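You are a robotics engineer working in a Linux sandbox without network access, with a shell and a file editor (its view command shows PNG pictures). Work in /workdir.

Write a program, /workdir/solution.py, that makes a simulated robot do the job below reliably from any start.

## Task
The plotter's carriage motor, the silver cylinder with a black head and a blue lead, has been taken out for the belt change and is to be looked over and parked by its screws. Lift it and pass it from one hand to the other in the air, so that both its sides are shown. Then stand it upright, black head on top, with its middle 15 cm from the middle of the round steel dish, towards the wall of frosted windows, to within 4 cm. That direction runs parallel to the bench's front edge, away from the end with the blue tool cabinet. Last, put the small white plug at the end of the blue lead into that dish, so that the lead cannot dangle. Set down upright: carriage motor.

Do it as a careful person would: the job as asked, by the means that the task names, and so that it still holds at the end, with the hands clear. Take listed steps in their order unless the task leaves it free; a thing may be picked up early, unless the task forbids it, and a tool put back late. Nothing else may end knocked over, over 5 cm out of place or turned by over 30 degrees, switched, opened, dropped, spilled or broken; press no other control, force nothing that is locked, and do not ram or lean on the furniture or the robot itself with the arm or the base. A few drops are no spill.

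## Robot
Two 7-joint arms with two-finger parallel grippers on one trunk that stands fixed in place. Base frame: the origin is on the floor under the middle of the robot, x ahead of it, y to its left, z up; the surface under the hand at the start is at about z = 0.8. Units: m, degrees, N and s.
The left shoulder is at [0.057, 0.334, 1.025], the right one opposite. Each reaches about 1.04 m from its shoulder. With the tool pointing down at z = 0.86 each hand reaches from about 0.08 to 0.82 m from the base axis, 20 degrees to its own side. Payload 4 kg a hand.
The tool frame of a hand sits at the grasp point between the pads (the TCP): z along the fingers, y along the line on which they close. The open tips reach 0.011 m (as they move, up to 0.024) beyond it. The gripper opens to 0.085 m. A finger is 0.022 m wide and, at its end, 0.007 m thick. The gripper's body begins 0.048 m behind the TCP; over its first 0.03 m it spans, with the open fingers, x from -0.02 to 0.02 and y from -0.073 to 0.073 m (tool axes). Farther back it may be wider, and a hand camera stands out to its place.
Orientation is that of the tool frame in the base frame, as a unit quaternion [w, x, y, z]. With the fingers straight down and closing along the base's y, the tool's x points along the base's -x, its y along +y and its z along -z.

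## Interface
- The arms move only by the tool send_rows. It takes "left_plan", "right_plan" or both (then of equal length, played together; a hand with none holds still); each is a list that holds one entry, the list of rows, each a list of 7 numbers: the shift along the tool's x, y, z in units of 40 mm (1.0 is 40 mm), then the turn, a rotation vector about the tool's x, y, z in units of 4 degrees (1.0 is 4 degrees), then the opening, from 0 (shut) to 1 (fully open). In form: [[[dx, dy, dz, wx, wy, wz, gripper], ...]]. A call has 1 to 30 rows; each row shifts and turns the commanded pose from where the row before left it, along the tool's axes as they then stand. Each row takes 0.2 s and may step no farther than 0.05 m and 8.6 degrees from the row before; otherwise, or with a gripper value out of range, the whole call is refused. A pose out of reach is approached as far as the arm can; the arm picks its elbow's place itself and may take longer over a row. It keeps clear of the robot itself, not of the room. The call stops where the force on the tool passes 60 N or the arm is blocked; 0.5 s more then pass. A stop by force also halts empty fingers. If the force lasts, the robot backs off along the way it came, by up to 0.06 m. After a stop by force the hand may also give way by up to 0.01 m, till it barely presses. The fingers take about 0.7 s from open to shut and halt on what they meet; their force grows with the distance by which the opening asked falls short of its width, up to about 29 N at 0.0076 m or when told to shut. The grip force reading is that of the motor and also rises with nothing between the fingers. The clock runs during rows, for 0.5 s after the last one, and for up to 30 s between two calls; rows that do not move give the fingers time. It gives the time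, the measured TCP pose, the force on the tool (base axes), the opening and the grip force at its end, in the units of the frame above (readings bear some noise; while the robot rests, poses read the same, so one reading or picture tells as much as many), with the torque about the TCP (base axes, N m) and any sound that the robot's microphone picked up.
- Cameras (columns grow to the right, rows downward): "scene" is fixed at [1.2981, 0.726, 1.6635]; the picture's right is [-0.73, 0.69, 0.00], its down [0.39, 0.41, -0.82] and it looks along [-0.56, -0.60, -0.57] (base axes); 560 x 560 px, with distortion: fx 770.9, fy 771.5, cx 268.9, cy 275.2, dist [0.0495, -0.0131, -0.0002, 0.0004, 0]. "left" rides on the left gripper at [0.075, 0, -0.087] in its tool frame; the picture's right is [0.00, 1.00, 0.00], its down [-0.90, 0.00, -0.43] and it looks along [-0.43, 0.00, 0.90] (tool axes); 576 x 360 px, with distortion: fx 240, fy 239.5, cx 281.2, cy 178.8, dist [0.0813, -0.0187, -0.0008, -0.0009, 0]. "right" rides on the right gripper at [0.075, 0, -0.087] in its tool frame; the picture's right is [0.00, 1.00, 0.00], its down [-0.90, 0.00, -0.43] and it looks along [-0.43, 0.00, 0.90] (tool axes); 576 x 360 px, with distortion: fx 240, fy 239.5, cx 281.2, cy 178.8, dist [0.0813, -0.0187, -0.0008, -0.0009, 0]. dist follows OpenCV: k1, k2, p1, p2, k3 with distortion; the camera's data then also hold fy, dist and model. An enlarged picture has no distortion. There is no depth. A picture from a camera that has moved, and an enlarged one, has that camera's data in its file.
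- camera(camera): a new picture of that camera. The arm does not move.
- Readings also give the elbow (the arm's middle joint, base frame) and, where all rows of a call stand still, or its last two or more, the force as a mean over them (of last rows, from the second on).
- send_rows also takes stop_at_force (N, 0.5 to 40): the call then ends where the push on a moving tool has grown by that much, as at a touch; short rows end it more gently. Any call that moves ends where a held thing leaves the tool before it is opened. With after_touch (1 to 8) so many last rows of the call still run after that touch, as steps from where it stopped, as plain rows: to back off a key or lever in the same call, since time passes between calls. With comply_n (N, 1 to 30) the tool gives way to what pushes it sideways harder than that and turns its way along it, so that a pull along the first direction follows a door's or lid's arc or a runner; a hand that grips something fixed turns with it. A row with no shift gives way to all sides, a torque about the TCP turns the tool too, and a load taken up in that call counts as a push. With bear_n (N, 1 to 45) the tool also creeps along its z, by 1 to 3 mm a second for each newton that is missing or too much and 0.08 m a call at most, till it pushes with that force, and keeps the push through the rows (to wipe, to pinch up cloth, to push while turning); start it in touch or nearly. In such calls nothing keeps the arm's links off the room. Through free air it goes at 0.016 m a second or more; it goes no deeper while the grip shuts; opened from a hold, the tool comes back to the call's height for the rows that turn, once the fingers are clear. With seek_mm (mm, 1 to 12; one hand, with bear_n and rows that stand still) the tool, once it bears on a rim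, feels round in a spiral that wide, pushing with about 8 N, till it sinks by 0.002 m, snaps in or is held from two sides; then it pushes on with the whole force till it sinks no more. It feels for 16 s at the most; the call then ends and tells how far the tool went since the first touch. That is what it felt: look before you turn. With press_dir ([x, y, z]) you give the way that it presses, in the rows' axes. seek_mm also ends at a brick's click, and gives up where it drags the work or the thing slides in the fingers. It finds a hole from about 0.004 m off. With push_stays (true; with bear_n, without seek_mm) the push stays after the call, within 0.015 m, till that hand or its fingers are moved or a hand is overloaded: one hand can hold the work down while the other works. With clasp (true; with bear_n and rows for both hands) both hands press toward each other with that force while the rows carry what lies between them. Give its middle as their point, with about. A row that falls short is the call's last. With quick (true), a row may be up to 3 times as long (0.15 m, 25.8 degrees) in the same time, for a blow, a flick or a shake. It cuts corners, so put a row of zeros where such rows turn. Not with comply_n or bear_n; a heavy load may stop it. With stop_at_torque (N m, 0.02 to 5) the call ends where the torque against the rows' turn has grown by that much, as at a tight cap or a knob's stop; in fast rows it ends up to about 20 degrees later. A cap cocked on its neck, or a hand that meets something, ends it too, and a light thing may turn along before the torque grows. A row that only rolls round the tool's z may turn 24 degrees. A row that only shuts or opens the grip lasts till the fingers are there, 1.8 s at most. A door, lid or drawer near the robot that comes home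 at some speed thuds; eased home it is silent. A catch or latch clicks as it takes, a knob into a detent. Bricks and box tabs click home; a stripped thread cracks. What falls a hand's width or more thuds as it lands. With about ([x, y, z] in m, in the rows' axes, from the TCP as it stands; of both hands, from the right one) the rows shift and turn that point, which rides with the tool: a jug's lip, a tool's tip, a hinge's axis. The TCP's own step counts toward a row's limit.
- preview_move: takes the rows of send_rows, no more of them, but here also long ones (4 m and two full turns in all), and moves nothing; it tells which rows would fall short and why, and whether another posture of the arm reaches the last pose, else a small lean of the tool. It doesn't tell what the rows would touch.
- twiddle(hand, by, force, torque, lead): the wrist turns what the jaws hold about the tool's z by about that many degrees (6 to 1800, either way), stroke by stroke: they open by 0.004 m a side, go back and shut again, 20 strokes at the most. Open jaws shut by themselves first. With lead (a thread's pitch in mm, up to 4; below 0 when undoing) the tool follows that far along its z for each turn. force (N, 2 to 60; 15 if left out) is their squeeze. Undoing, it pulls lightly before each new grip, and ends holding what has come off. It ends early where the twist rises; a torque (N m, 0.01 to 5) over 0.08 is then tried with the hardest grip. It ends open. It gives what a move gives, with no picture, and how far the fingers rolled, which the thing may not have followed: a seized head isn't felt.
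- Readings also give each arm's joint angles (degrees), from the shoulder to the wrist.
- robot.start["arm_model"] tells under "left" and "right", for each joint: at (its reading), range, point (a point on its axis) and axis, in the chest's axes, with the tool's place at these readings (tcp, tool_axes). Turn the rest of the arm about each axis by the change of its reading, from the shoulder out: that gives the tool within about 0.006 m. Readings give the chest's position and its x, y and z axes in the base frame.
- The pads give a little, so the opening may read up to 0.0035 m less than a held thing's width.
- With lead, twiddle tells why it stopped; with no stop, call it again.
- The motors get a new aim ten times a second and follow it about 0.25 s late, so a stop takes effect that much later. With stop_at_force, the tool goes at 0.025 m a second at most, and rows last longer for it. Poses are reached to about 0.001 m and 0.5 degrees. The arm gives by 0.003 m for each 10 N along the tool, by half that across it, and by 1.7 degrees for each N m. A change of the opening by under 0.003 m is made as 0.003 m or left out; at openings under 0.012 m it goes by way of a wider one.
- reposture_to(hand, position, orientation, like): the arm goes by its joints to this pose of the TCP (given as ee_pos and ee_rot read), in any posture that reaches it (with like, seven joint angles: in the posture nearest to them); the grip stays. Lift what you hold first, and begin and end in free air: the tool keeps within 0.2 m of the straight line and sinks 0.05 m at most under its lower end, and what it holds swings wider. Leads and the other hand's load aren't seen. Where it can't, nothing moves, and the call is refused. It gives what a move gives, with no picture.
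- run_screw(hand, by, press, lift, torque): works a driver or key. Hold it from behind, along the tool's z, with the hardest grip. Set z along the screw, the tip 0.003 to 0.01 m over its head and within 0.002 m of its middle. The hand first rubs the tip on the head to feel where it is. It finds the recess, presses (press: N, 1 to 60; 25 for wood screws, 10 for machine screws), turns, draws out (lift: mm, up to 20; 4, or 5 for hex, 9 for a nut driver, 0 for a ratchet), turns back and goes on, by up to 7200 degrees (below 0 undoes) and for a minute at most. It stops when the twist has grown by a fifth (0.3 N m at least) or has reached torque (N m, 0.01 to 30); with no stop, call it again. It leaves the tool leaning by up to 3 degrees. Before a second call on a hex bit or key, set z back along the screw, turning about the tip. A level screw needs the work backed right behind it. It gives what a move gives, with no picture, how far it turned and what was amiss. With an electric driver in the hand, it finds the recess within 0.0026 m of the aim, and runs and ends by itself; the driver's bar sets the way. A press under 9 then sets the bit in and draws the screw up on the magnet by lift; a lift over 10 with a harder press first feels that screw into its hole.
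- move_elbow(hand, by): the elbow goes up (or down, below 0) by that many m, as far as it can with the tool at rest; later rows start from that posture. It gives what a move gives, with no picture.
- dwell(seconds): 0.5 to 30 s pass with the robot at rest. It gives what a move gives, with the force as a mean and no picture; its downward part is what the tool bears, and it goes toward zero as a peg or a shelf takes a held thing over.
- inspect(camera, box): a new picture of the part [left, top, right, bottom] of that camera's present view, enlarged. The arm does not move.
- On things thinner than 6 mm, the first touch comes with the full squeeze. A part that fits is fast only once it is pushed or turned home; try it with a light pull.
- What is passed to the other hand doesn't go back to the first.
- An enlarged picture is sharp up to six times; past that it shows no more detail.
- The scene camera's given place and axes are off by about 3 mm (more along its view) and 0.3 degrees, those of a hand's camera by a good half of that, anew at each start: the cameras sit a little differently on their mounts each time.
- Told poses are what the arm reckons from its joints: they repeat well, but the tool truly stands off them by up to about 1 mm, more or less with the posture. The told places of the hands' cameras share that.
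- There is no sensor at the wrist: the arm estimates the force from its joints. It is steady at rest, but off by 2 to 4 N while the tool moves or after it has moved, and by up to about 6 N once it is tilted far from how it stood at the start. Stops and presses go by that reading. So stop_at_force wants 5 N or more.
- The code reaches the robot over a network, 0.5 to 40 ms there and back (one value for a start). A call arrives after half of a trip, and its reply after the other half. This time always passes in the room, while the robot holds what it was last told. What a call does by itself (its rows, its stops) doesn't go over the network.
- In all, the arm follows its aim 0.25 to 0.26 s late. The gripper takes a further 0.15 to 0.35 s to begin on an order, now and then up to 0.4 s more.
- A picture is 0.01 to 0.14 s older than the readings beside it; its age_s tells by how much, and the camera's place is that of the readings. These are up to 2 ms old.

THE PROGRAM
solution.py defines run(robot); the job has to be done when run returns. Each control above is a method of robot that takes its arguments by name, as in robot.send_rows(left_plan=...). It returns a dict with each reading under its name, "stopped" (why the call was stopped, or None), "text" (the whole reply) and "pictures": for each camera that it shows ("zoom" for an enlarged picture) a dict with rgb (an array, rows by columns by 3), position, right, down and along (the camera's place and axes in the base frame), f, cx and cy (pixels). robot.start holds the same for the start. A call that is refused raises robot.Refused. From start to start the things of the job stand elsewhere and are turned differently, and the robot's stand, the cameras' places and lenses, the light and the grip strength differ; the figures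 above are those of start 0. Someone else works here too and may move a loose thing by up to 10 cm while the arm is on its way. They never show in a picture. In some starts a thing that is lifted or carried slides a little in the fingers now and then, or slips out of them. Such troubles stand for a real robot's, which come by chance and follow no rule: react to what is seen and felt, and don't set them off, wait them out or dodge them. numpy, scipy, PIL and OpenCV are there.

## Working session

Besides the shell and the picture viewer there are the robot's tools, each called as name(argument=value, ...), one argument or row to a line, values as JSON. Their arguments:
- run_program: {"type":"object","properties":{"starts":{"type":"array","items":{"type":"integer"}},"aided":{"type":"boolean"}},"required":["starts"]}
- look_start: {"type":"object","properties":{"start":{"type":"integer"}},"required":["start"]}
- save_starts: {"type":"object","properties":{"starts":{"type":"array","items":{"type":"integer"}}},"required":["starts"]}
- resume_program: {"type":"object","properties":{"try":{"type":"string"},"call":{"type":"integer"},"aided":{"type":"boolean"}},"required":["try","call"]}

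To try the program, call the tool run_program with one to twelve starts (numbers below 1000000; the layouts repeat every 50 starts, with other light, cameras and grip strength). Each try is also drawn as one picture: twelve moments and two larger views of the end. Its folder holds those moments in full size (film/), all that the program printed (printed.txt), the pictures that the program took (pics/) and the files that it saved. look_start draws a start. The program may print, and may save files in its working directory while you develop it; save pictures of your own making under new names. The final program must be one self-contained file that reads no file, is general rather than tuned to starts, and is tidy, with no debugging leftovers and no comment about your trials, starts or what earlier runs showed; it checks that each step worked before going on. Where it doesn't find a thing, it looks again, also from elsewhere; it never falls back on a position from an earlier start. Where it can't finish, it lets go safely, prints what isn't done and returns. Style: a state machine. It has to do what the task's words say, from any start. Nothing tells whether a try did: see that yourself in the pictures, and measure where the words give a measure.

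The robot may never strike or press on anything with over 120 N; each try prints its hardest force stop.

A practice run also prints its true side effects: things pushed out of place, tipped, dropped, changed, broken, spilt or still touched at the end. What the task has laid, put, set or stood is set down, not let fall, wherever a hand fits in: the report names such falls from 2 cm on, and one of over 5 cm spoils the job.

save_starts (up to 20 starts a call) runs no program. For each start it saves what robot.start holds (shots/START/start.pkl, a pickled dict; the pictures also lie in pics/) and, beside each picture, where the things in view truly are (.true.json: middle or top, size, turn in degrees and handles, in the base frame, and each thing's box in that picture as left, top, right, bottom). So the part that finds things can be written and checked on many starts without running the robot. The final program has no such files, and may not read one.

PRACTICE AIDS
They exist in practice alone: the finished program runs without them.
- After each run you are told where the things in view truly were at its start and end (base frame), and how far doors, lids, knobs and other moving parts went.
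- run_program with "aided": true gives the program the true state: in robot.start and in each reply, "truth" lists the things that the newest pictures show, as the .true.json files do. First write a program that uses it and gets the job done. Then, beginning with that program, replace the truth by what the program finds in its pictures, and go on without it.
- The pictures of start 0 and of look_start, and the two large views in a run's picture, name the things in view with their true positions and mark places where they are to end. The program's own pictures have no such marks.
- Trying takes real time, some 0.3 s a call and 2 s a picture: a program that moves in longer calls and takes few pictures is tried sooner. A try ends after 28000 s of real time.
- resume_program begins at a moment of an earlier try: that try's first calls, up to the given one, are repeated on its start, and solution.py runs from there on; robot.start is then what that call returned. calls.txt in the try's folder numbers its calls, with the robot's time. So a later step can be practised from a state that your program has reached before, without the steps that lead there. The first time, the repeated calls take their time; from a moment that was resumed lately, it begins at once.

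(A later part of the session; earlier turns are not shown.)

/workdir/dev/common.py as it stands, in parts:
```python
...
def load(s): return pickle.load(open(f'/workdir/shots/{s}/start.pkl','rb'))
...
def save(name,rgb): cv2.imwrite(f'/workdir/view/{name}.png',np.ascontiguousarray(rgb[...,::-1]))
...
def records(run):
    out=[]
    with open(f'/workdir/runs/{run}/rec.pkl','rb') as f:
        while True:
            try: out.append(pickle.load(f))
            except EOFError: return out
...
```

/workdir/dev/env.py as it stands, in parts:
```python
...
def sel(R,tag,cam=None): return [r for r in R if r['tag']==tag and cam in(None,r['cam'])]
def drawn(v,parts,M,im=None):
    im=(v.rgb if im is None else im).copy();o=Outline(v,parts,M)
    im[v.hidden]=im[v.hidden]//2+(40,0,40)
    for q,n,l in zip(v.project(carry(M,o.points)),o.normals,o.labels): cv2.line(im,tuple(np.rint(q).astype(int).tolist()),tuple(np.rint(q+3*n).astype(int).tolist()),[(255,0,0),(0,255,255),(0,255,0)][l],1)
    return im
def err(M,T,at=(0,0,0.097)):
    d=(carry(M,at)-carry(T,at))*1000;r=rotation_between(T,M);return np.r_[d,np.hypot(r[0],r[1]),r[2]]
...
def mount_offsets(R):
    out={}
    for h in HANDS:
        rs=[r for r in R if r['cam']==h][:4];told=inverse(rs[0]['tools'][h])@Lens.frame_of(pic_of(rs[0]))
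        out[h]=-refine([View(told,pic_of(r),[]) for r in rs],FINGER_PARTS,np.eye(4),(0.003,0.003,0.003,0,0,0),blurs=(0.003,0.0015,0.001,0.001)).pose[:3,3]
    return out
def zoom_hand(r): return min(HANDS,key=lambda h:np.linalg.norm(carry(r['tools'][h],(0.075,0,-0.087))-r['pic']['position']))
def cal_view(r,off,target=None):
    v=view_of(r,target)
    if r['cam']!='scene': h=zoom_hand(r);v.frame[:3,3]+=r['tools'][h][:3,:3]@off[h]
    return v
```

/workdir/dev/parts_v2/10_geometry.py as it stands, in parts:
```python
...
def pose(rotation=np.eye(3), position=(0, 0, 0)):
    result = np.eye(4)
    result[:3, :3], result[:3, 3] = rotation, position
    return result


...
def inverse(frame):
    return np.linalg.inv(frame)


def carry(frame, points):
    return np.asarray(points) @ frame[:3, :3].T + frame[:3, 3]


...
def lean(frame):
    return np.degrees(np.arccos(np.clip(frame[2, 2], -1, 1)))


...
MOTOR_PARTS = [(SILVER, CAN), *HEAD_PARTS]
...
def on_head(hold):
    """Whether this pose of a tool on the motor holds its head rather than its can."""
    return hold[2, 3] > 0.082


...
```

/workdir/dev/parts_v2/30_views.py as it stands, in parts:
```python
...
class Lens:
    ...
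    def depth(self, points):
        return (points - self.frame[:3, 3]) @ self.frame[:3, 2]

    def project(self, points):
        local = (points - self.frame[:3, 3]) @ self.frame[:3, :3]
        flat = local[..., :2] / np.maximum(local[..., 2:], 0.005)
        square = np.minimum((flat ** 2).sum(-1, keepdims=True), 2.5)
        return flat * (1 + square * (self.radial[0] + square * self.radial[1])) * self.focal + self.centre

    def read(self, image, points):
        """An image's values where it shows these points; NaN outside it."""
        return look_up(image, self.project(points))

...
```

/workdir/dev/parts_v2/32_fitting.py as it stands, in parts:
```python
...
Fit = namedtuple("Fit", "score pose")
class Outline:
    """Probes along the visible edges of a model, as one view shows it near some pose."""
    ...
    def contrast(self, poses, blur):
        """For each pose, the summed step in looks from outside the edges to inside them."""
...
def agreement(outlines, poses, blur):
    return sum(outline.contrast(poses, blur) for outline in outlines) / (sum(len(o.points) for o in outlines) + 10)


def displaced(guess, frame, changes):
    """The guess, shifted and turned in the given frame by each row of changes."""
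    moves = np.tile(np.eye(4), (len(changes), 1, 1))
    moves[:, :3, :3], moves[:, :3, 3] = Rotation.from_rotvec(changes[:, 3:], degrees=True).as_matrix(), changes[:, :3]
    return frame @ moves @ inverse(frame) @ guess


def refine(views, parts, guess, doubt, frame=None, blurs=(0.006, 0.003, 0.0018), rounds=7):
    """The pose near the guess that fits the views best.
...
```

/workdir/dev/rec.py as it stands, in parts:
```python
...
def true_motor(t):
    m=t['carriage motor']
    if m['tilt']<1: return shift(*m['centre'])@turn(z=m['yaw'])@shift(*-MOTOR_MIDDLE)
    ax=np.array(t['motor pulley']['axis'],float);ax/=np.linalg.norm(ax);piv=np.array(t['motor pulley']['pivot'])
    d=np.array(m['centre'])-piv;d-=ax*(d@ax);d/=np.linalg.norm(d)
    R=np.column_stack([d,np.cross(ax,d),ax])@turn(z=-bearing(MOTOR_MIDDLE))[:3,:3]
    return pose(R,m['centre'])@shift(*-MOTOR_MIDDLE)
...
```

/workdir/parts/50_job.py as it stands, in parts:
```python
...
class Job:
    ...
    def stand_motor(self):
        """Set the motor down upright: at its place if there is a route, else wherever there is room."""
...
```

```bash
cd /workdir; python - <<'E'
import glob,re,collections
rows=[]
for f in sorted(glob.glob('runs/0*/log.txt')):
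    n=int(f.split('/')[1][:3])
    if n<16: continue
    L=open(f).read().split('\n')
    last=None
    for i,l in enumerate(L):
        m=re.search(r'stand_motor(\d+)\s+fit_held_motor ([\d.]+) .* t(\d+) err\((-?\d+),(-?\d+),(-?\d+) t(\d+) y(-?\d+)',l)
        if m: last=(f.split('/')[1],int(m[1]),float(m[2]),int(m[7]),int(m[8]),int(m[4]),int(m[5]),int(m[6]))
        m=re.search(r'stand_motor(\d+) -> SURVEY .* w ([\d.]+) ([\d.]+)',l)
        if m and last: rows.append(last);last=None
print(len(rows))
print(collections.Counter(r[3] for r in rows))
for r in rows:
    if r[3]>=4 or r[2]<0.45: print(r)
import numpy as np
print(np.percentile([r[2] for r in rows],[5,25,50,75,95]))
E
ls runs/032_start912218; cat dev/show.py | head -40; sed -n 1,200p parts/30_views.py
```

```text
75
Counter({1: 44, 0: 11, 2: 10, 3: 5, 7: 1, 9: 1, 4: 1, 10: 1, 11: 1})
('019_start8', 1, 0.33, 3, 1, -7, -1, 2)
('020_start108', 3, 0.43, 1, -2, -2, 0, 0)
('020_start108', 5, 0.44, 1, -1, -2, 0, 0)
('020_start108', 7, 0.44, 0, -2, -2, 0, 0)
('020_start8', 1, 0.42, 1, -4, -2, 0, 0)
('021_start13', 1, 0.33, 7, -4, 2, 3, 3)
('021_start14', 1, 0.42, 0, 0, 0, 2, 1)
('021_start38', 1, 0.4, 2, 2, 9, 8, -1)
('021_start38', 2, 0.44, 2, -1, 3, 1, 2)
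('021_start8', 2, 0.37, 1, -5, -1, 1, 0)
('022_start1106', 2, 0.41, 1, -5, 1, 0, 2)
('023_start2051', 1, 0.22, 9, -4, 4, 6, -13)
('025_start13', 1, 0.29, 4, 0, 2, 2, 1)
('025_start41', 1, 0.24, 10, -5, 1, 6, -7)
('029_start13', 1, 0.29, 3, -3, 1, 2, 0)
('029_start49', 1, 0.41, 0, -1, -1, 1, 1)
('029_start8335', 1, 0.34, 1, 1, 0, 3, 2)
('030_start35', 1, 0.44, 0, -2, 1, 1, 2)
('030_start8335', 1, 0.34, 2, 2, 1, 4, 3)
('032_start912218', 1, 0.37, 11, -4, 2, 5, -5)
[0.318 0.44  0.51  0.645 0.73 ]
calls.txt
film
film.png
log.txt
pics
printed.txt
rec.pkl
solution.py
from env import *
# usage: show.py cols scale run:tag:idx,idx ...
items=[]
for a in sys.argv[3:]:
    run,tag,idx=a.split(':');R=sel(records(run),tag)
    for i in (map(int,idx.split(',')) if idx else range(len(R))): items.append(('%s %s %d %s'%(run[4:],tag,i,R[i]['cam']),pic_of(R[i])['rgb'][:360] if R[i]['cam']!='scene' else cv2.resize(pic_of(R[i])['rgb'],(360,360))))
sheet(items,int(sys.argv[1]),float(sys.argv[2]))

# ------------------------------------------------------------------------------------- pictures

class Lens:
    """Where a camera stands and how it maps the room to pixels."""

    def __init__(self, frame, picture):
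        self.frame, self.shape = frame, picture["rgb"].shape[:2]
        self.focal = np.array([picture["f"], picture.get("fy", picture["f"])])
        self.centre = np.array([picture["cx"], picture["cy"]])
        self.radial = picture.get("dist", (0.0, 0.0))[:2]

    @staticmethod
    def frame_of(picture):
        return pose(np.array([picture[axis] for axis in ("right", "down", "along")]).T, picture["position"])

    def depth(self, points):
        return (points - self.frame[:3, 3]) @ self.frame[:3, 2]

    def project(self, points):
        local = (points - self.frame[:3, 3]) @ self.frame[:3, :3]
        flat = local[..., :2] / np.maximum(local[..., 2:], 0.005)
        square = np.minimum((flat ** 2).sum(-1, keepdims=True), 2.5)
        return flat * (1 + square * (self.radial[0] + square * self.radial[1])) * self.focal + self.centre

    def read(self, image, points):
        """An image's values where it shows these points; NaN outside it."""
        return look_up(image, self.project(points))

    def paint(self, canvas, corners, value):
        """Fill the outline of a convex body."""
        pixels = np.rint(np.clip(self.project(corners), -8000, 8000) * 8).astype(np.int32)
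        cv2.fillConvexPoly(canvas, cv2.convexHull(pixels), value, shift=3)

    def silhouette(self, bodies, margin=0):
        canvas = np.zeros(self.shape, np.uint8)
        for corners in bodies:
            if self.depth(corners).min() > 0.002:
                self.paint(canvas, corners, 1)
        return cv2.dilate(canvas, np.ones((2 * margin + 1,) * 2)) > 0


def look_up(image, pixels):
    return cv2.remap(image, pixels.astype(np.float32), None, cv2.INTER_LINEAR, borderValue=(np.nan,) * 4)


def local_mean(values, weights, reach):
    """The weighted mean of an image around each pixel, tending to its overall mean where weights are few."""
    sums, counts = (cv2.GaussianBlur(cv2.resize(image, None, fx=1 / 8, fy=1 / 8, interpolation=cv2.INTER_AREA),
                                     (0, 0), reach / 8) for image in (values * weights[..., None], weights))
    overall = sums.sum((0, 1)) / (counts.sum() + 1e-6)
    return cv2.resize((sums + 0.02 * overall) / (counts[..., None] + 0.02), weights.shape[::-1])


def against_bench(rgb, hidden):
    """How much lighter, greyer and greener each pixel is than the wooden bench around it."""
    red, green, blue = np.log(cv2.GaussianBlur(rgb.astype(np.float32), (0, 0), 0.7) + 6).transpose(2, 0, 1)
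    colours = np.dstack([(red + green + blue) / 3, red - blue, green - (red + blue) / 2])
    wood = (colours[..., 0] > 3.5) & (colours[..., 1] > 0.15) & (np.abs(colours[..., 2] - 0.04) < 0.12) & ~hidden
    if wood.any():
        wood &= (np.abs(colours - np.median(colours[wood], axis=0)) < (0.7, 0.13, 0.06)).all(2)
    bench = local_mean(colours, wood.astype(np.float32), 40)
    light, warmth, tint = (colours - bench).transpose(2, 0, 1)
    return light, -warmth / np.maximum(bench[..., 1], 0.2), tint


class View(Lens):
    """A picture, turned into maps of what each pixel looks like. Pixels behind the hands are NaN."""

    def __init__(self, frame, picture, hands):
        super().__init__(frame, picture)
        self.hidden = self.silhouette(hands, margin=2)
        light, grey, tint = against_bench(picture["rgb"], self.hidden)
        neutral = np.clip(grey, 0, 1) * np.clip(3 - np.abs(tint) / 0.08, 0, 1)
        self.looks = np.dstack([0.5 * neutral + 0.5 * np.clip(-light, -0.5, 1),
                                np.maximum(neutral, np.clip(np.abs(light) / 0.9, 0, 0.8)),
                                0.5 * neutral + np.clip(light, -0.7, 0.5)])
        self.light = self.masked(light)
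        self.bare = self.masked((np.abs(grey) < 0.33) & (np.abs(tint) < 0.07) & (np.abs(light + 0.3) < 0.8))
        self.blue = self.masked((grey > 1.6) & (tint < -0.12))
        self.blurred = {}

    def masked(self, image):
        image = image.astype(np.float32)
        image[self.hidden] = np.nan
        return image

    def hide(self, bodies):
        """Disregard the pixels that show these bodies."""
        self.hidden |= self.silhouette(bodies, margin=2)
        for image in (self.light, self.bare, self.blue, *self.blurred.values()):
            image[self.hidden] = np.nan
        return self

    def soft_looks(self, blur):
        """How black, silver and white each pixel looks, blurred over so many pixels."""
        if blur not in self.blurred:
            self.blurred[blur] = self.masked(cv2.GaussianBlur(self.looks, (0, 0), blur))
        return self.blurred[blur]
```

```bash
cd /workdir; cat dev/env.py; sed -n '/^MOTOR/,/^$/p' parts/10_geometry.py | head -60; grep -n "def \|^class \|^[A-Z_, ]* = " parts/10_geometry.py; for r in 021_start13 023_start2051 025_start41; do grep "stand_motor1 .*fit_held\|stand_motor1 ->" runs/$r/log.txt; done
```

```text
import sys,time,glob;sys.path.insert(0,'/workdir/dev')
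from common import *
for _f in sorted(glob.glob('/workdir/parts/*.py')): exec(compile(open(_f).read(),_f,'exec'))
exec(open('/workdir/dev/rec.py').read())
def view_of(r,target=None):
    p=pic_of(r);L=Lens(Lens.frame_of(p),p)
    B=[carry(r['tools'][h],c) for h in HANDS for c in Gripper(min(r['widths'][h],0.085)).corners]
    if target is not None: B=[b for b in B if L.depth(b).mean()<max(0.05,L.depth(target))]
    v=View(L.frame,p,B);v.rgb=p['rgb'];return v
def sel(R,tag,cam=None): return [r for r in R if r['tag']==tag and cam in(None,r['cam'])]
def drawn(v,parts,M,im=None):
    im=(v.rgb if im is None else im).copy();o=Outline(v,parts,M)
    im[v.hidden]=im[v.hidden]//2+(40,0,40)
    for q,n,l in zip(v.project(carry(M,o.points)),o.normals,o.labels): cv2.line(im,tuple(np.rint(q).astype(int).tolist()),tuple(np.rint(q+3*n).astype(int).tolist()),[(255,0,0),(0,255,255),(0,255,0)][l],1)
    return im
def err(M,T,at=(0,0,0.097)):
    d=(carry(M,at)-carry(T,at))*1000;r=rotation_between(T,M);return np.r_[d,np.hypot(r[0],r[1]),r[2]]
np.set_printoptions(precision=1,suppress=True,linewidth=200)
def mount_offsets(R):
    out={}
    for h in HANDS:
        rs=[r for r in R if r['cam']==h][:4];told=inverse(rs[0]['tools'][h])@Lens.frame_of(pic_of(rs[0]))
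        out[h]=-refine([View(told,pic_of(r),[]) for r in rs],FINGER_PARTS,np.eye(4),(0.003,0.003,0.003,0,0,0),blurs=(0.003,0.0015,0.001,0.001)).pose[:3,3]
    return out
def zoom_hand(r): return min(HANDS,key=lambda h:np.linalg.norm(carry(r['tools'][h],(0.075,0,-0.087))-r['pic']['position']))
def cal_view(r,off,target=None):
    v=view_of(r,target)
    if r['cam']!='scene': h=zoom_hand(r);v.frame[:3,3]+=r['tools'][h][:3,:3]@off[h]
    return v
MOTOR_MIDDLE = np.array([0.011, 0.0146, 0.059])
LEAD_EXIT = np.array([-0.024, 0.0, 0.012])
CAN = prism(circle(24), 0, 82)
HEAD_PARTS = [
    (BLACK, prism(circle(27), 82, 105)),
    (BLACK, prism([(-19, 18), (-16, 47), (-10, 54), (1, 54), (10, 51), (17, 44), (24, 26), (22, 16)], 87, 105)),
    (BLACK, prism([(-24, 10), (-30, 8), (-32.5, -3), (-29, -14), (-22, -15)], 92, 104)),
    (BLACK, prism([(26, 11), (49, 11), (49, 9), (40, 1), (27, -1)], 90, 103)),
    (BLACK, prism([(42, 9), (42, 19), (46, 20), (49, 17), (49, 9)], 90, 105)),
    (BLACK, prism(circle(6, 8, (-8, 45)), 78, 87)),
    (BLACK, prism(circle(3, 6, (-8, 45)), 68, 78)),
    (WHITE, prism([(25, 44), (38, 44), (38, 22), (32, 16), (27, 16)], 102, 104)),
    (WHITE, prism([(38, 44), (54, 53), (54, 34), (38, 28)], 101, 103)),
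    (WHITE, prism([(53, 34), (53, 55), (55, 55), (55, 34)], 101, 117)),
    (MIXED, prism([(-8, 49), (-8, 56), (53, 56), (53, 49)], 108, 116)),
    (MIXED, prism(circle(4, 8), 105, 115)),
    (MIXED, prism(circle(9, 12), 115, 130)),
    *[(WHITE, prism(circle(4, 10, screw), 106, 109)) for screw in ((-21.5, -6), (18, 7), (-14, 30.5))],
]
MOTOR_PARTS = [(SILVER, CAN), *HEAD_PARTS]

MOTOR_SKIN = np.concatenate([HEAD_SKIN, prism_skin(CAN)])

18:HANDS = ("left", "right")
19:OTHER = {"left": "right", "right": "left"}
20:SIDE = {"left": 1.0, "right": -1.0}
21:MM = 0.001
23:BENCH_Z = 0.8
24:FULL_OPENING = 0.085
25:PARKING_DISTANCE = 0.15
30:def pose(rotation=np.eye(3), position=(0, 0, 0)):
36:def shift(x=0.0, y=0.0, z=0.0):
40:def turn(x=0.0, y=0.0, z=0.0):
44:def aim(azimuth, pitch, camera_up=True):
49:def raised(frame, height):
53:def inverse(frame):
57:def carry(frame, points):
61:def rotation_between(a, b):
65:def apart(a, b):
70:def blend(a, b, share):
75:def subdivide(poses, parts):
80:def bearing(vector):
84:def heading(angle):
88:def wrap(angle):
92:def lean(frame):
96:def yaw(frame):
100:def circle(radius, count=24, centre=(0, 0)):
107:BLACK, SILVER, WHITE, MIXED = range(4)
110:def prism(outline, low, high):
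115:CAN_WIDTH, HEAD_WIDTH = 0.048, 0.058
116:MOTOR_MIDDLE = np.array([0.011, 0.0146, 0.059])
117:LEAD_EXIT = np.array([-0.024, 0.0, 0.012])
118:CAN = prism(circle(24), 0, 82)
119:HEAD_PARTS = [
135:MOTOR_PARTS = [(SILVER, CAN), *HEAD_PARTS]
138:UNCURLED, CLOCKWISE, ANTICLOCKWISE = 165, 80, 260
141:def on_head(hold):
146:def prism_skin(corners):
155:HEAD_SKIN = np.concatenate([prism_skin(corners) for _, corners in HEAD_PARTS])
156:MOTOR_SKIN = np.concatenate([HEAD_SKIN, prism_skin(CAN)])
158:DISH_RADIUS, DISH_FLOOR, DISH_RIM = 0.055, 0.007, 0.027
159:DISH = np.concatenate([prism(circle(radius, 36), height, height)[:36] for radius, height in ((55, 27), (44, 0))])
160:DISH_PARTS = [(SILVER, DISH)]
161:DISH_SKIN = np.concatenate([DISH[:36], (DISH[:36] + DISH[36:]) / 2])
163:PLUG_WIDTH = 0.012
164:PLUG_PARTS = [(WHITE, prism([(-9, -6), (9, -6), (9, 6), (-9, 6)], 0, 12))]
167:def tip_reach(opening):
172:class Gripper:
175:    def __init__(self, opening):
191:    def _faces(box):
196:    def clearance(self, tools, points, first_box=0):
205:FINGER_PARTS = [(label, prism([(x, side * y) for x in xs for y in ys], *zs)) for side in (1, -1)
209:PLUG_OPENING, LAYING_OPENING = 0.034, 0.021
210:OPEN_HAND, CAN_HAND, HEAD_HAND = Gripper(FULL_OPENING), Gripper(CAN_WIDTH), Gripper(HEAD_WIDTH)
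211:PLUG_HAND, LAYING_HAND = Gripper(PLUG_OPENING), Gripper(LAYING_OPENING)
120.0 stand_motor1    fit_held_motor 0.32 [569, 19, 896] y15 t3 err(1,2,-0 t3 y-3)
123.5 stand_motor1    fit_held_motor 0.33 [572, -4, 866] y27 t4 err(2,3,3 t7 y-4)
136.9 stand_motor1 -> SURVEY cpu 1 w 0.0794 0.0851 true M [566, -48, 800] y29 t0 P [0.522, 0.148, 0.806]
118.0 stand_motor1    fit_held_motor 0.38 [564, 51, 896] y-36 t9 err(1,3,-0 t1 y3)
122.1 stand_motor1    fit_held_motor 0.22 [568, 60, 851] y-24 t9 err(4,6,-13 t9 y-4)
135.1 stand_motor1 -> SURVEY cpu 1 w 0.0795 0.0851 true M [572, 11, 800] y-19 t0 P [0.483, 0.21, 0.808]
121.3 stand_motor1    fit_held_motor 0.32 [568, 50, 901] y-33 t12 err(-0,2,4 t2 y-6)
125.1 stand_motor1    fit_held_motor 0.24 [562, 60, 853] y-14 t8 err(1,6,-7 t10 y-5)
138.1 stand_motor1 -> SURVEY cpu 1 w 0.0794 0.0851 true M [567, 12, 800] y-10 t0 P [0.467, 0.241, 0.806]
```

```bash
cd /workdir; cat > dev/h1.py <<'E'
from env import *
tiles=[]
for run in ['032_start912218','021_start13','023_start2051','025_start41']:
    R=records(run);off=mount_offsets(R);Z=sel(R,'stand_motor1','zoom');row=[]
    for k in (2,):
        pair=Z[k:k+2];T=true_motor(pair[-1]['truth'])
        V=[cal_view(r,off,carry(T,(0,0,.07))) for r in pair]
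        print(run,'score at truth',[round(float(agreement([Outline(v,MOTOR_PARTS,T)],T[None],0.0018)[0]),2) for v in V],[len(Outline(v,MOTOR_PARTS,T).points) for v in V],'tilt',lean(T))
        row+=[cv2.resize(drawn(v,MOTOR_PARTS,T),(576,360)) for v in V]
        row+=[cv2.cvtColor(cv2.resize((np.clip(V[0].looks[...,1],0,1)*255).astype(np.uint8),(576,360)),cv2.COLOR_GRAY2RGB)]
    tiles.append(np.hstack(row))
cv2.imwrite('/workdir/view/a.png',np.vstack(tiles)[...,::-1])
E
cd dev; python h1.py
```

```text
032_start912218 score at truth [0.17, 0.38] [117, 81] tilt 7.281162363266994
021_start13 score at truth [0.12, 0.17] [111, 76] tilt 3.4808773532462705
023_start2051 score at truth [0.09, 0.46] [100, 86] tilt 8.537736462515939e-07
025_start41 score at truth [-0.01, 0.27] [103, 71] tilt 2.064934214182764
```

View /workdir/view/a.png

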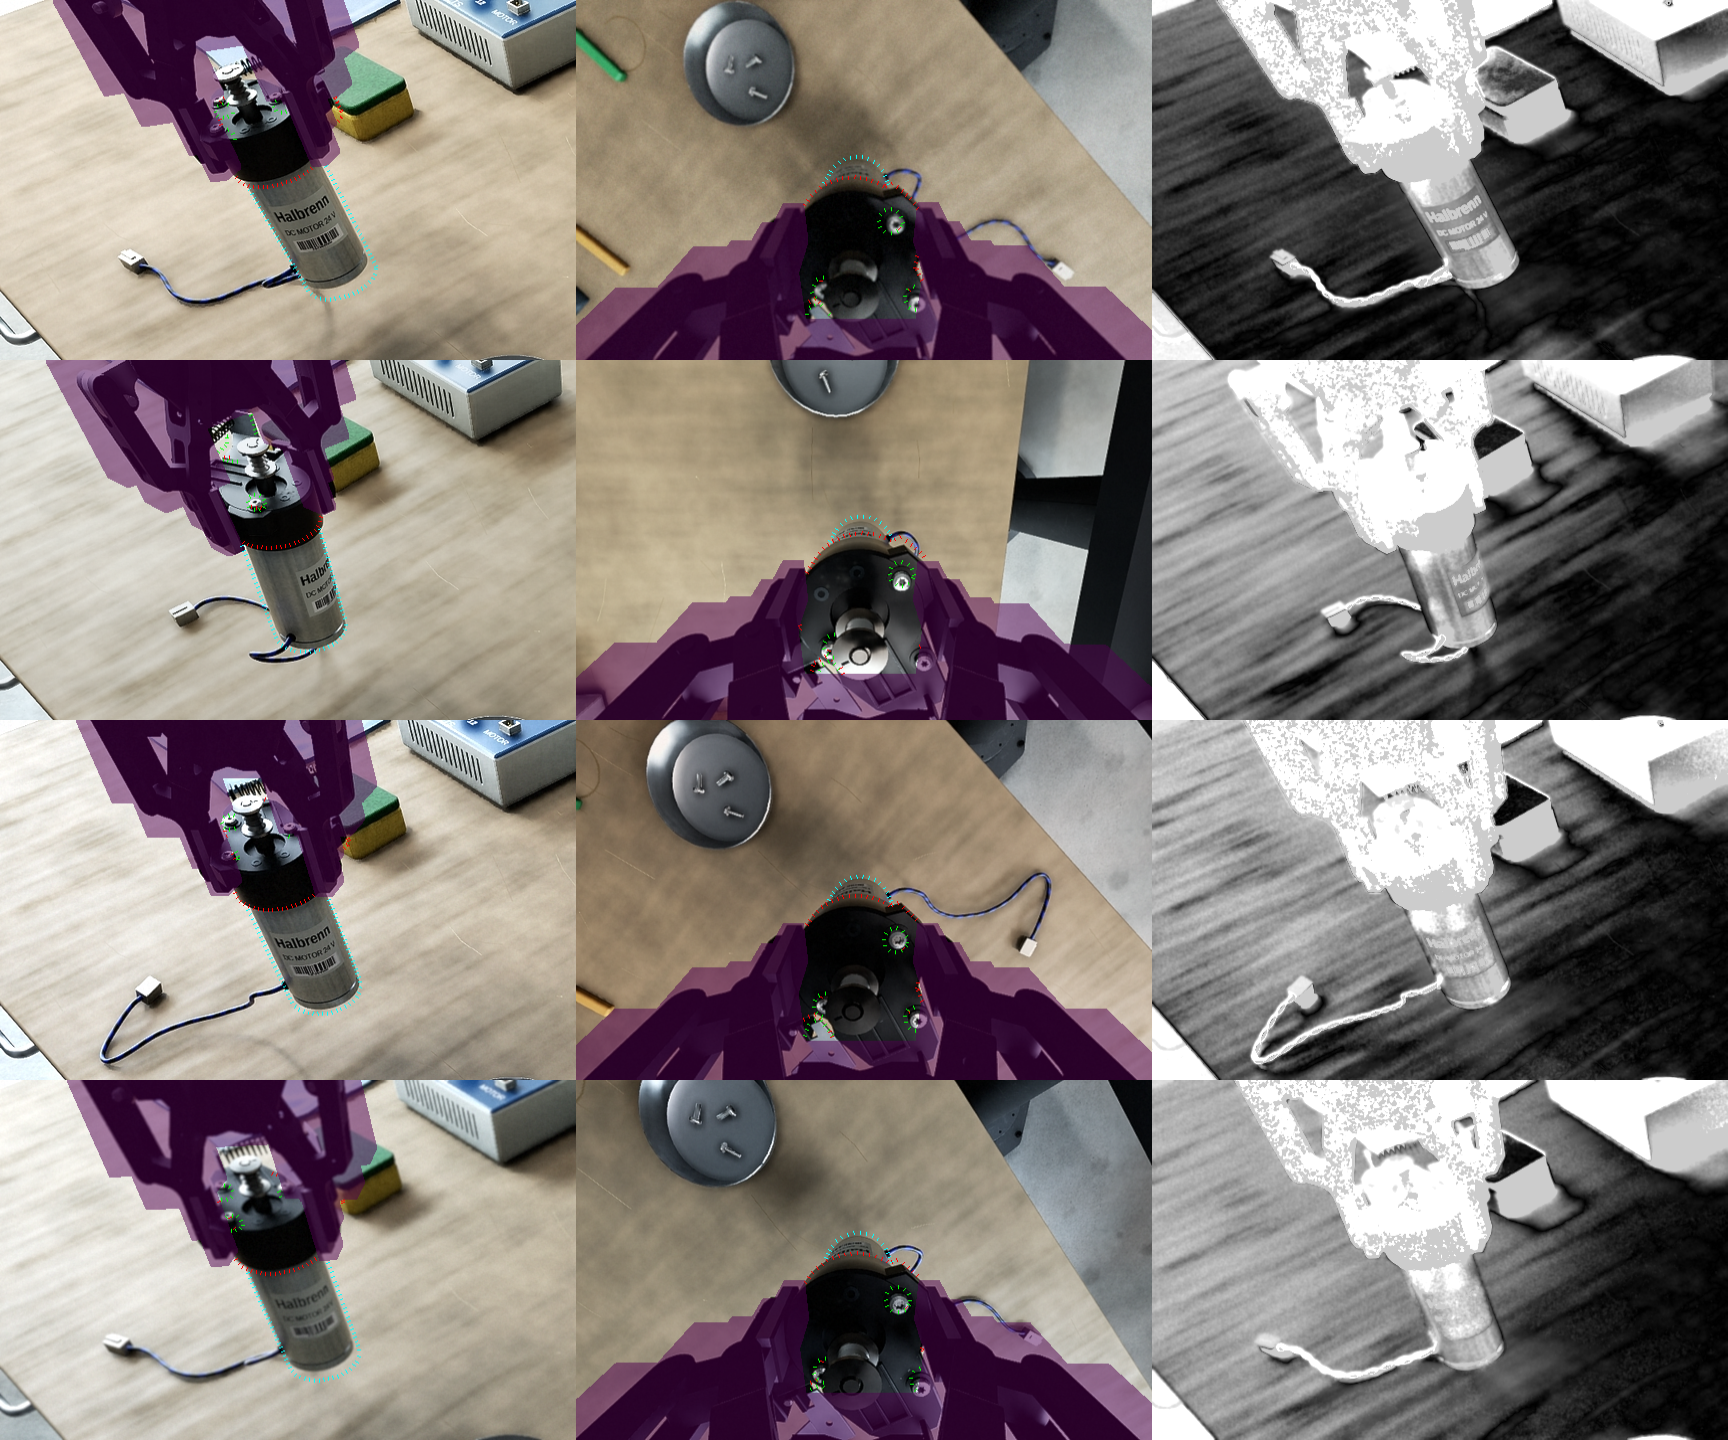

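```bash
cd /workdir; nproc; free -g | head -2; cat dev/common.py | head -30; cat > dev/h2.py <<'E'
from env import *
import pickle,os
from multiprocessing import Pool
def one(run):
    try: R=records(run)
    except Exception: return []
    if not any(r['truth'] for r in R): return []
    off=mount_offsets(R);out=[]
    for tag in sorted({r['tag'] for r in R if r['tag'].startswith('stand_motor')}):
        Z=sel(R,tag,'zoom')
        for k in range(0,len(Z)-1,2):
            far,own=Z[k:k+2];h=zoom_hand(own)
            if 'carriage motor' not in own['truth']: continue
            try: T=true_motor(own['truth'])
            except Exception: continue
            out.append(dict(run=run,tag=tag,k=k,far=far,own=own,hand=h,off=off,T=T,fresh='carriage motor' in own['fresh']+far['fresh']))
    return out
runs=sorted(r for r in os.listdir('/workdir/runs') if os.path.exists(f'/workdir/runs/{r}/rec.pkl') and int(r[:3])>=14)
with Pool(4) as p: D=sum(p.map(one,runs),[])
pickle.dump(D,open('/workdir/dev/held.pkl','wb'));print(len(runs),len(D),sum(d['fresh'] for d in D))
E
cd dev; time python h2.py
```

```text
2
               total        used        free      shared  buff/cache   available
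Mem:               3           0           3           0           0           3
import pickle, json, numpy as np, cv2, glob, os
def load(s): return pickle.load(open(f'/workdir/shots/{s}/start.pkl','rb'))
def truth(s):
    out={}
    for c in ('scene','right','left'):
        for t in json.load(open(f'/workdir/shots/{s}/pics/000_{c}.true.json'))['things']:
            out.setdefault(t['name'],t)
    return out
def save(name,rgb): cv2.imwrite(f'/workdir/view/{name}.png',np.ascontiguousarray(rgb[...,::-1]))
def grid(ims,n):
    h=max(i.shape[0] for i in ims);w=max(i.shape[1] for i in ims)
    rows=(len(ims)+n-1)//n
    g=np.zeros((rows*h,n*w,3),np.uint8)
    for k,i in enumerate(ims):
        g[k//n*h:k//n*h+i.shape[0],k%n*w:k%n*w+i.shape[1]]=i
    return g
def records(run):
    out=[]
    with open(f'/workdir/runs/{run}/rec.pkl','rb') as f:
        while True:
            try: out.append(pickle.load(f))
            except EOFError: return out
def pic_of(r):
    p=dict(r['pic']);p['rgb']=cv2.imdecode(p['rgb'],1);return p
def sheet(items,n,scale=1.0,name='a'):
    ims=[]
    for label,im in items:
        im=cv2.resize(im,None,fx=scale,fy=scale,interpolation=cv2.INTER_AREA).copy();cv2.putText(im,label,(3,13),0,0.45,(255,255,0),1);ims.append(im)
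    save(name,grid(ims,n))multiprocessing.pool.RemoteTraceback: 
"""
Traceback (most recent call last):
  File "/workdir/dev/h2.py", line 8, in one
    off=mount_offsets(R);out=[]
  File "/workdir/dev/env.py", line 22, in mount_offsets
    rs=[r for r in R if r['cam']==h][:4];told=inverse(rs[0]['tools'][h])@Lens.frame_of(pic_of(rs[0]))
                                                      ~~^^^
IndexError: list index out of range
"""

The above exception was the direct cause of the following exception:

Traceback (most recent call last):
  File "/workdir/dev/h2.py", line 19, in <module>
    with Pool(4) as p: D=sum(p.map(one,runs),[])
                             ~~~~~^^^^^^^^^^
IndexError: list index out of range

real	0m15.575s
user	0m26.069s
sys	0m3.142s
```

```bash
cd /workdir/dev; sed -i "s/    if not any(r\['truth'\] for r in R): return \[\]/    if not any(r['truth'] for r in R) or not sel(R,'survey1','left'): return []/; s/Pool(4)/Pool(2)/" h2.py; export OMP_NUM_THREADS=1; time python h2.py
cat > h3.py <<'E'
from env import *
import pickle
D=pickle.load(open('held.pkl','rb'));seen=set()
for d in D:
    T=d['T'];tool=d['own']['tools'][d['hand']]
    if not on_head(inverse(T)@tool) or d['run'] in seen or not d['fresh']: continue
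    seen.add(d['run']);v=cal_view(d['far'],d['off'],carry(T,(0,0,.07)))
    F=pose(v.frame[:3,:3],carry(T,(0,0,.06)))
    f=refine([v],MOTOR_PARTS,T,(.005,.005,0,0,0,0),F)
    h=zoom_hand(d['far'])
    print(d['run'],h,'%.2f'%f.score,((f.pose-T)[:3,3]@F[:3,:3]*1000)[:2],'off',d['off'][h]*1000,'dist %.2f'%v.depth(T[:3,3]),'age',d['far']['pic'].get('age_s'))
E
python h3.py | awk 'NR%2==0'
```

```text
66 174 174
015_start26 right 0.47 [ 2.4 -3.9] off [ 0.4 -0.7  4.2] dist 0.56 age 0.043
015_start28 right 0.41 [-2.4 -3.4] off [ 1.5 -1.1  1.4] dist 0.55 age 0.053
015_start30 right 0.55 [-0.1 -4.1] off [-2.2  0.9  1.9] dist 0.63 age 0.036
015_start32 left 0.70 [ 0.1 -4.4] off [ 1.2 -1.1 -0.3] dist 0.59 age 0.05
019_start26 left 0.65 [ 3.8 -1.3] off [-1.3  0.1 -0.3] dist 0.59 age 0.029
019_start33 left 0.52 [2.9 0.4] off [ 0.2  0.9 -1.6] dist 0.60 age 0.023
019_start35 right 0.30 [-0.4 -6. ] off [-1.  -0.5  0.3] dist 0.61 age 0.034
019_start8 left 0.71 [-0.4 -3. ] off [ 0.5  3.4 -1.4] dist 0.57 age 0.107
020_start58 right 0.52 [-6.5 -3.1] off [-0.9  0.7  0.1] dist 0.63 age 0.044
021_start10 right 0.51 [-1.6 -6. ] off [0.9 1.  0.4] dist 0.61 age 0.032
021_start14 right 0.54 [-3.8 -4.6] off [-0.1 -0.7  0.6] dist 0.60 age 0.083
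021_start37 left 0.68 [ 2.2 -0.1] off [-0.8 -0.8  0.4] dist 0.58 age 0.044
021_start39 left 0.63 [-0.2 -1.3] off [-0.6 -0.3 -1.5] dist 0.59 age 0.047
022_start1003 left 0.63 [-4.9 -1.8] off [-1.5 -0.6  2. ] dist 0.55 age 0.112
022_start1106 right 0.37 [-0.5 -3.9] off [-0.8  1.5  3.1] dist 0.61 age 0.017
022_start1311 right 0.43 [ 1.5 -2.2] off [-2.3  2.   4.7] dist 0.59 age 0.02
022_start188 right 0.52 [-1.7 -7.2] off [ 1.8  0.2 -1.3] dist 0.61 age 0.028
023_start2000 left 0.78 [1.3 0.7] off [ 0.9  1.  -0.3] dist 0.57 age 0.026
023_start2107 left 0.47 [2.7 1.2] off [1.2 3.1 0.6] dist 0.57 age 0.046
023_start2219 left 0.63 [0.3 2.5] off [ 1.2 -2.1 -2.3] dist 0.61 age 0.048
023_start2329 left 0.61 [-0.7  3.3] off [ 1.1  0.7 -2.1] dist 0.55 age 0.026
025_start13 right 0.21 [ 4.2 -1.1] off [ 0.4 -0.3 -3.5] dist 0.58 age 0.131
025_start2000 left 0.71 [-0.   0.6] off [ 0.9  1.  -0.3] dist 0.61 age 0.034
025_start40 left 0.70 [-2.6  1.8] off [-0.6 -1.2 -1.9] dist 0.56 age 0.024
029_start1209 right 0.55 [ 0.4 -3.9] off [-2.   1.8  2.3] dist 0.57 age 0.086
029_start137 left 0.61 [0.1 0.6] off [1.4 2.1 0.9] dist 0.58 age 0.03
029_start5014 right 0.53 [-0.5 -2.4] off [ 1.  -2.1  0.4] dist 0.59 age 0.046
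030_start35 left 0.59 [ 0.9 -2.7] off [1.6 0.1 0.2] dist 0.57 age 0.026
030_start8335 left 0.54 [-0.8  2.8] off [-2.7 -0.2 -0.1] dist 0.57 age 0.085
032_start912218 right 0.34 [-5. -7.] off [ 1.7 -0.6 -1.2] dist 0.61 age 0.113
real	0m14.548s
user	0m24.879s
sys	0m1.809s
```

```bash
cd /workdir/dev; export OMP_NUM_THREADS=1; cat > h4.py <<'E'
from env import *
import pickle,sys,copy
from multiprocessing import Pool
D=pickle.load(open('held.pkl','rb'))
DOUBT=(0.005, 0.0015, 0.005, 3, 5, 3)
def v0(own,far,tool,G): return refine([own,far],MOTOR_PARTS,G,DOUBT,tool)
def own_only(own,far,tool,G): return refine([own],MOTOR_PARTS,G,DOUBT,tool)
def far_only(own,far,tool,G): return refine([far],MOTOR_PARTS,G,(0.006,0.006,0.006,3,5,3),tool)
def v2(own,far,tool,G):
    a=own_only(own,far,tool,G).pose;b=far_only(own,far,tool,G).pose
    far.frame[:3,3]+=carry(a,(0,0,.09))-carry(b,(0,0,.09))
    return v0(own,far,tool,G)
def v1(own,far,tool,G,sway=0.004,pen=0.002,blurs=(0.006,0.003,0.0018),rounds=7,n=90):
    views=[own,far];doubt=np.array(DOUBT);random=np.random.default_rng(0);mean,scatter=np.zeros(8),np.eye(8)
    def posed(trials):
        P=displaced(G,tool,trials[:,:6]*doubt);Q=P.copy();Q[:,:3,3]+=sway*trials[:,6:]@far.frame[:3,:2].T;return P,Q
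    def agree(ol,PQ,blur): return sum(o.contrast(p,blur) for o,p in zip(ol,PQ))/(sum(len(o.points) for o in ol)+10)
    for blur in blurs:
        ol=[Outline(v,MOTOR_PARTS,p[0]) for v,p in zip(views,posed(mean[None]))]
        for _ in range(rounds):
            trials=np.vstack([mean,random.multivariate_normal(mean,scatter,n)])
            scores=agree(ol,posed(trials),blur)
            best=trials[np.argsort(pen*(trials**2).sum(1)-scores)[:12*n//90]]-mean
            mean,scatter=mean+best.mean(0),0.35*scatter+0.65*best.T@best/len(best)
        scatter=scatter+0.02*np.eye(8)
    PQ=posed(mean[None])
    return Fit(float(agree([Outline(v,MOTOR_PARTS,p[0]) for v,p in zip(views,PQ)],PQ,blurs[-1])[0]),PQ[0][0])
def v1b(*a): return v1(*a,n=180)
exec(open('h4x.py').read()) if os.path.exists('h4x.py') else 0
names=sys.argv[2:]
def one(i):
    d=D[i];T=d['T'];tool=d['own']['tools'][d['hand']]
    if on_head(inverse(T)@tool)!=(sys.argv[1]=='head') or not .04<d['own']['widths'][d['hand']]<.07: return None
    r=np.random.default_rng(i);G=displaced(T,tool,r.normal(size=(1,6))*(.002,.0007,.002,1.5,4,1.5))[0];out=[]
    for n in names:
        own,far=[cal_view(d[k],d['off'],carry(G,(0,0,.07))) for k in('own','far')]
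        c=time.process_time();f=globals()[n](own,far,tool,G);e=err(f.pose,T,(0,0,0));out.append([f.score,e[3],np.linalg.norm(e[:2]),abs(e[2]),abs(e[4]),time.process_time()-c])
    return i,out
with Pool(2) as p: R=[x for x in p.map(one,range(len(D))) if x]
A=np.array([x[1] for x in R]);print(len(A))
for k,n in enumerate(names): print('%-9s'%n,'score',np.percentile(A[:,k,0]*100,[0,5,50]),'tilt',np.percentile(A[:,k,1],[50,90,95,100]),'foot xy',np.percentile(A[:,k,2],[50,95,100]),'z',np.percentile(A[:,k,3],[50,95,100]),'yaw',np.percentile(A[:,k,4],[50,95,100]),'cpu %.2f'%A[:,k,5].mean())
for (i,_),a in zip(R,A):
    if a[-1,1]>3.5: print(D[i]['run'],D[i]['tag'],D[i]['k'],i,'tilt',a[:,1],'score',a[:,0]*100)
E
time python h4.py head v0 own_only far_only v2 v1b v1
```

```text
120
v0        score [26.5 30.8 52.6] tilt [ 1.1  4.   5.2 12.3] foot xy [ 2.9 10.6 25.3] z [1.9 4.7 6.6] yaw [1.7 3.7 8.1] cpu 0.09
own_only  score [27.  31.  44.4] tilt [1.8 4.5 4.8 6.9] foot xy [ 3.3 12.3 15.9] z [ 1.9  6.2 26.6] yaw [1.9 5.2 7.6] cpu 0.05
far_only  score [22.4 25.4 56.5] tilt [ 1.4  5.2 12.7 15.7] foot xy [ 6.8 20.4 39.6] z [ 2.2  7.2 11.6] yaw [2.  5.5 9.3] cpu 0.05
v2        score [27.  30.6 52.9] tilt [ 1.1  3.1  7.1 14.2] foot xy [ 2.4 13.9 27.9] z [ 1.9  5.8 17.9] yaw [1.9 4.4 9.9] cpu 0.16
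v1b       score [28.4 32.  53.8] tilt [ 1.   2.4  3.2 12.4] foot xy [ 2.2  7.8 25.2] z [1.4 4.1 7.4] yaw [1.8 4.4 8.5] cpu 0.12
v1        score [30.2 32.9 53.8] tilt [ 1.   2.3  3.  13. ] foot xy [ 2.1  7.2 26.2] z [1.5 3.8 7.8] yaw [1.8 4.3 7.9] cpu 0.09
015_start13 stand_motor1 0 4 tilt [6.4 2.2 9.2 7.  7.5 7.5] score [33.5 64.6 29.3 35.  40.9 40.2]
019_start27 stand_motor1 0 28 tilt [3.  3.4 2.3 1.1 4.5 4.6] score [36.9 43.1 38.  38.7 38.7 38.7]
021_start13 stand_motor1 0 84 tilt [ 3.4  2.1 15.3  9.7  2.5 13. ] score [29.  40.6 28.6 27.  31.9 34.7]
023_start2051 stand_motor1 2 125 tilt [ 5.7  1.5  5.8  4.6 10.4  9.7] score [28.  46.4 22.4 27.6 33.4 32.9]
032_start912218 stand_motor1 2 173 tilt [12.3  0.8 15.7 14.2 11.2 11.8] score [39.  48.2 34.3 38.9 40.4 41.7]
real	0m58.874s
user	1m44.019s
sys	0m1.986s
```

```bash
cd /workdir/dev; cat > h5.py <<'E'
from env import *
import pickle,sys
D=pickle.load(open('held.pkl','rb'));rows=[]
for i in map(int,sys.argv[1:]):
    d=D[i];T=d['T'];tool=d['own']['tools'][d['hand']];v=cal_view(d['far'],d['off'],carry(T,(0,0,.07)))
    F=pose(v.frame[:3,:3],carry(T,(0,0,.06)))
    a=refine([v],MOTOR_PARTS,T,(.005,.005,0,0,0,0),F);b=refine([v],MOTOR_PARTS,T,(0.006,0.006,0.006,3,5,3),tool)
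    c=v.project(carry(T,(0,0,.06))).astype(int);crop=lambda im:cv2.resize(np.ascontiguousarray(im[max(0,c[1]-120):c[1]+100,c[0]-100:c[0]+100]),(400,440),interpolation=cv2.INTER_NEAREST)
    g=lambda x:cv2.cvtColor((np.clip(x,0,1)*255).astype(np.uint8),cv2.COLOR_GRAY2RGB)
    print(i,a.score,b.score,err(b.pose,T))
    rows.append(np.hstack([crop(drawn(v,MOTOR_PARTS,a.pose)),crop(drawn(v,MOTOR_PARTS,b.pose)),crop(g(v.looks[...,1])),crop(g(v.looks[...,0]))]))
save('a',np.vstack(rows))
E
python h5.py 4 84 173
```

```text
4 0.18137097358703613 0.23099428415298462 [ 3.2  1.1  0.   6.7 12.7]
84 0.23580189049243927 0.2585722506046295 [ 2.2  7.3 -1.8  3.8 -0.6]
173 0.3993479311466217 0.3195469081401825 [ 3.  11.  -9.8 12.3 -0.3]
```

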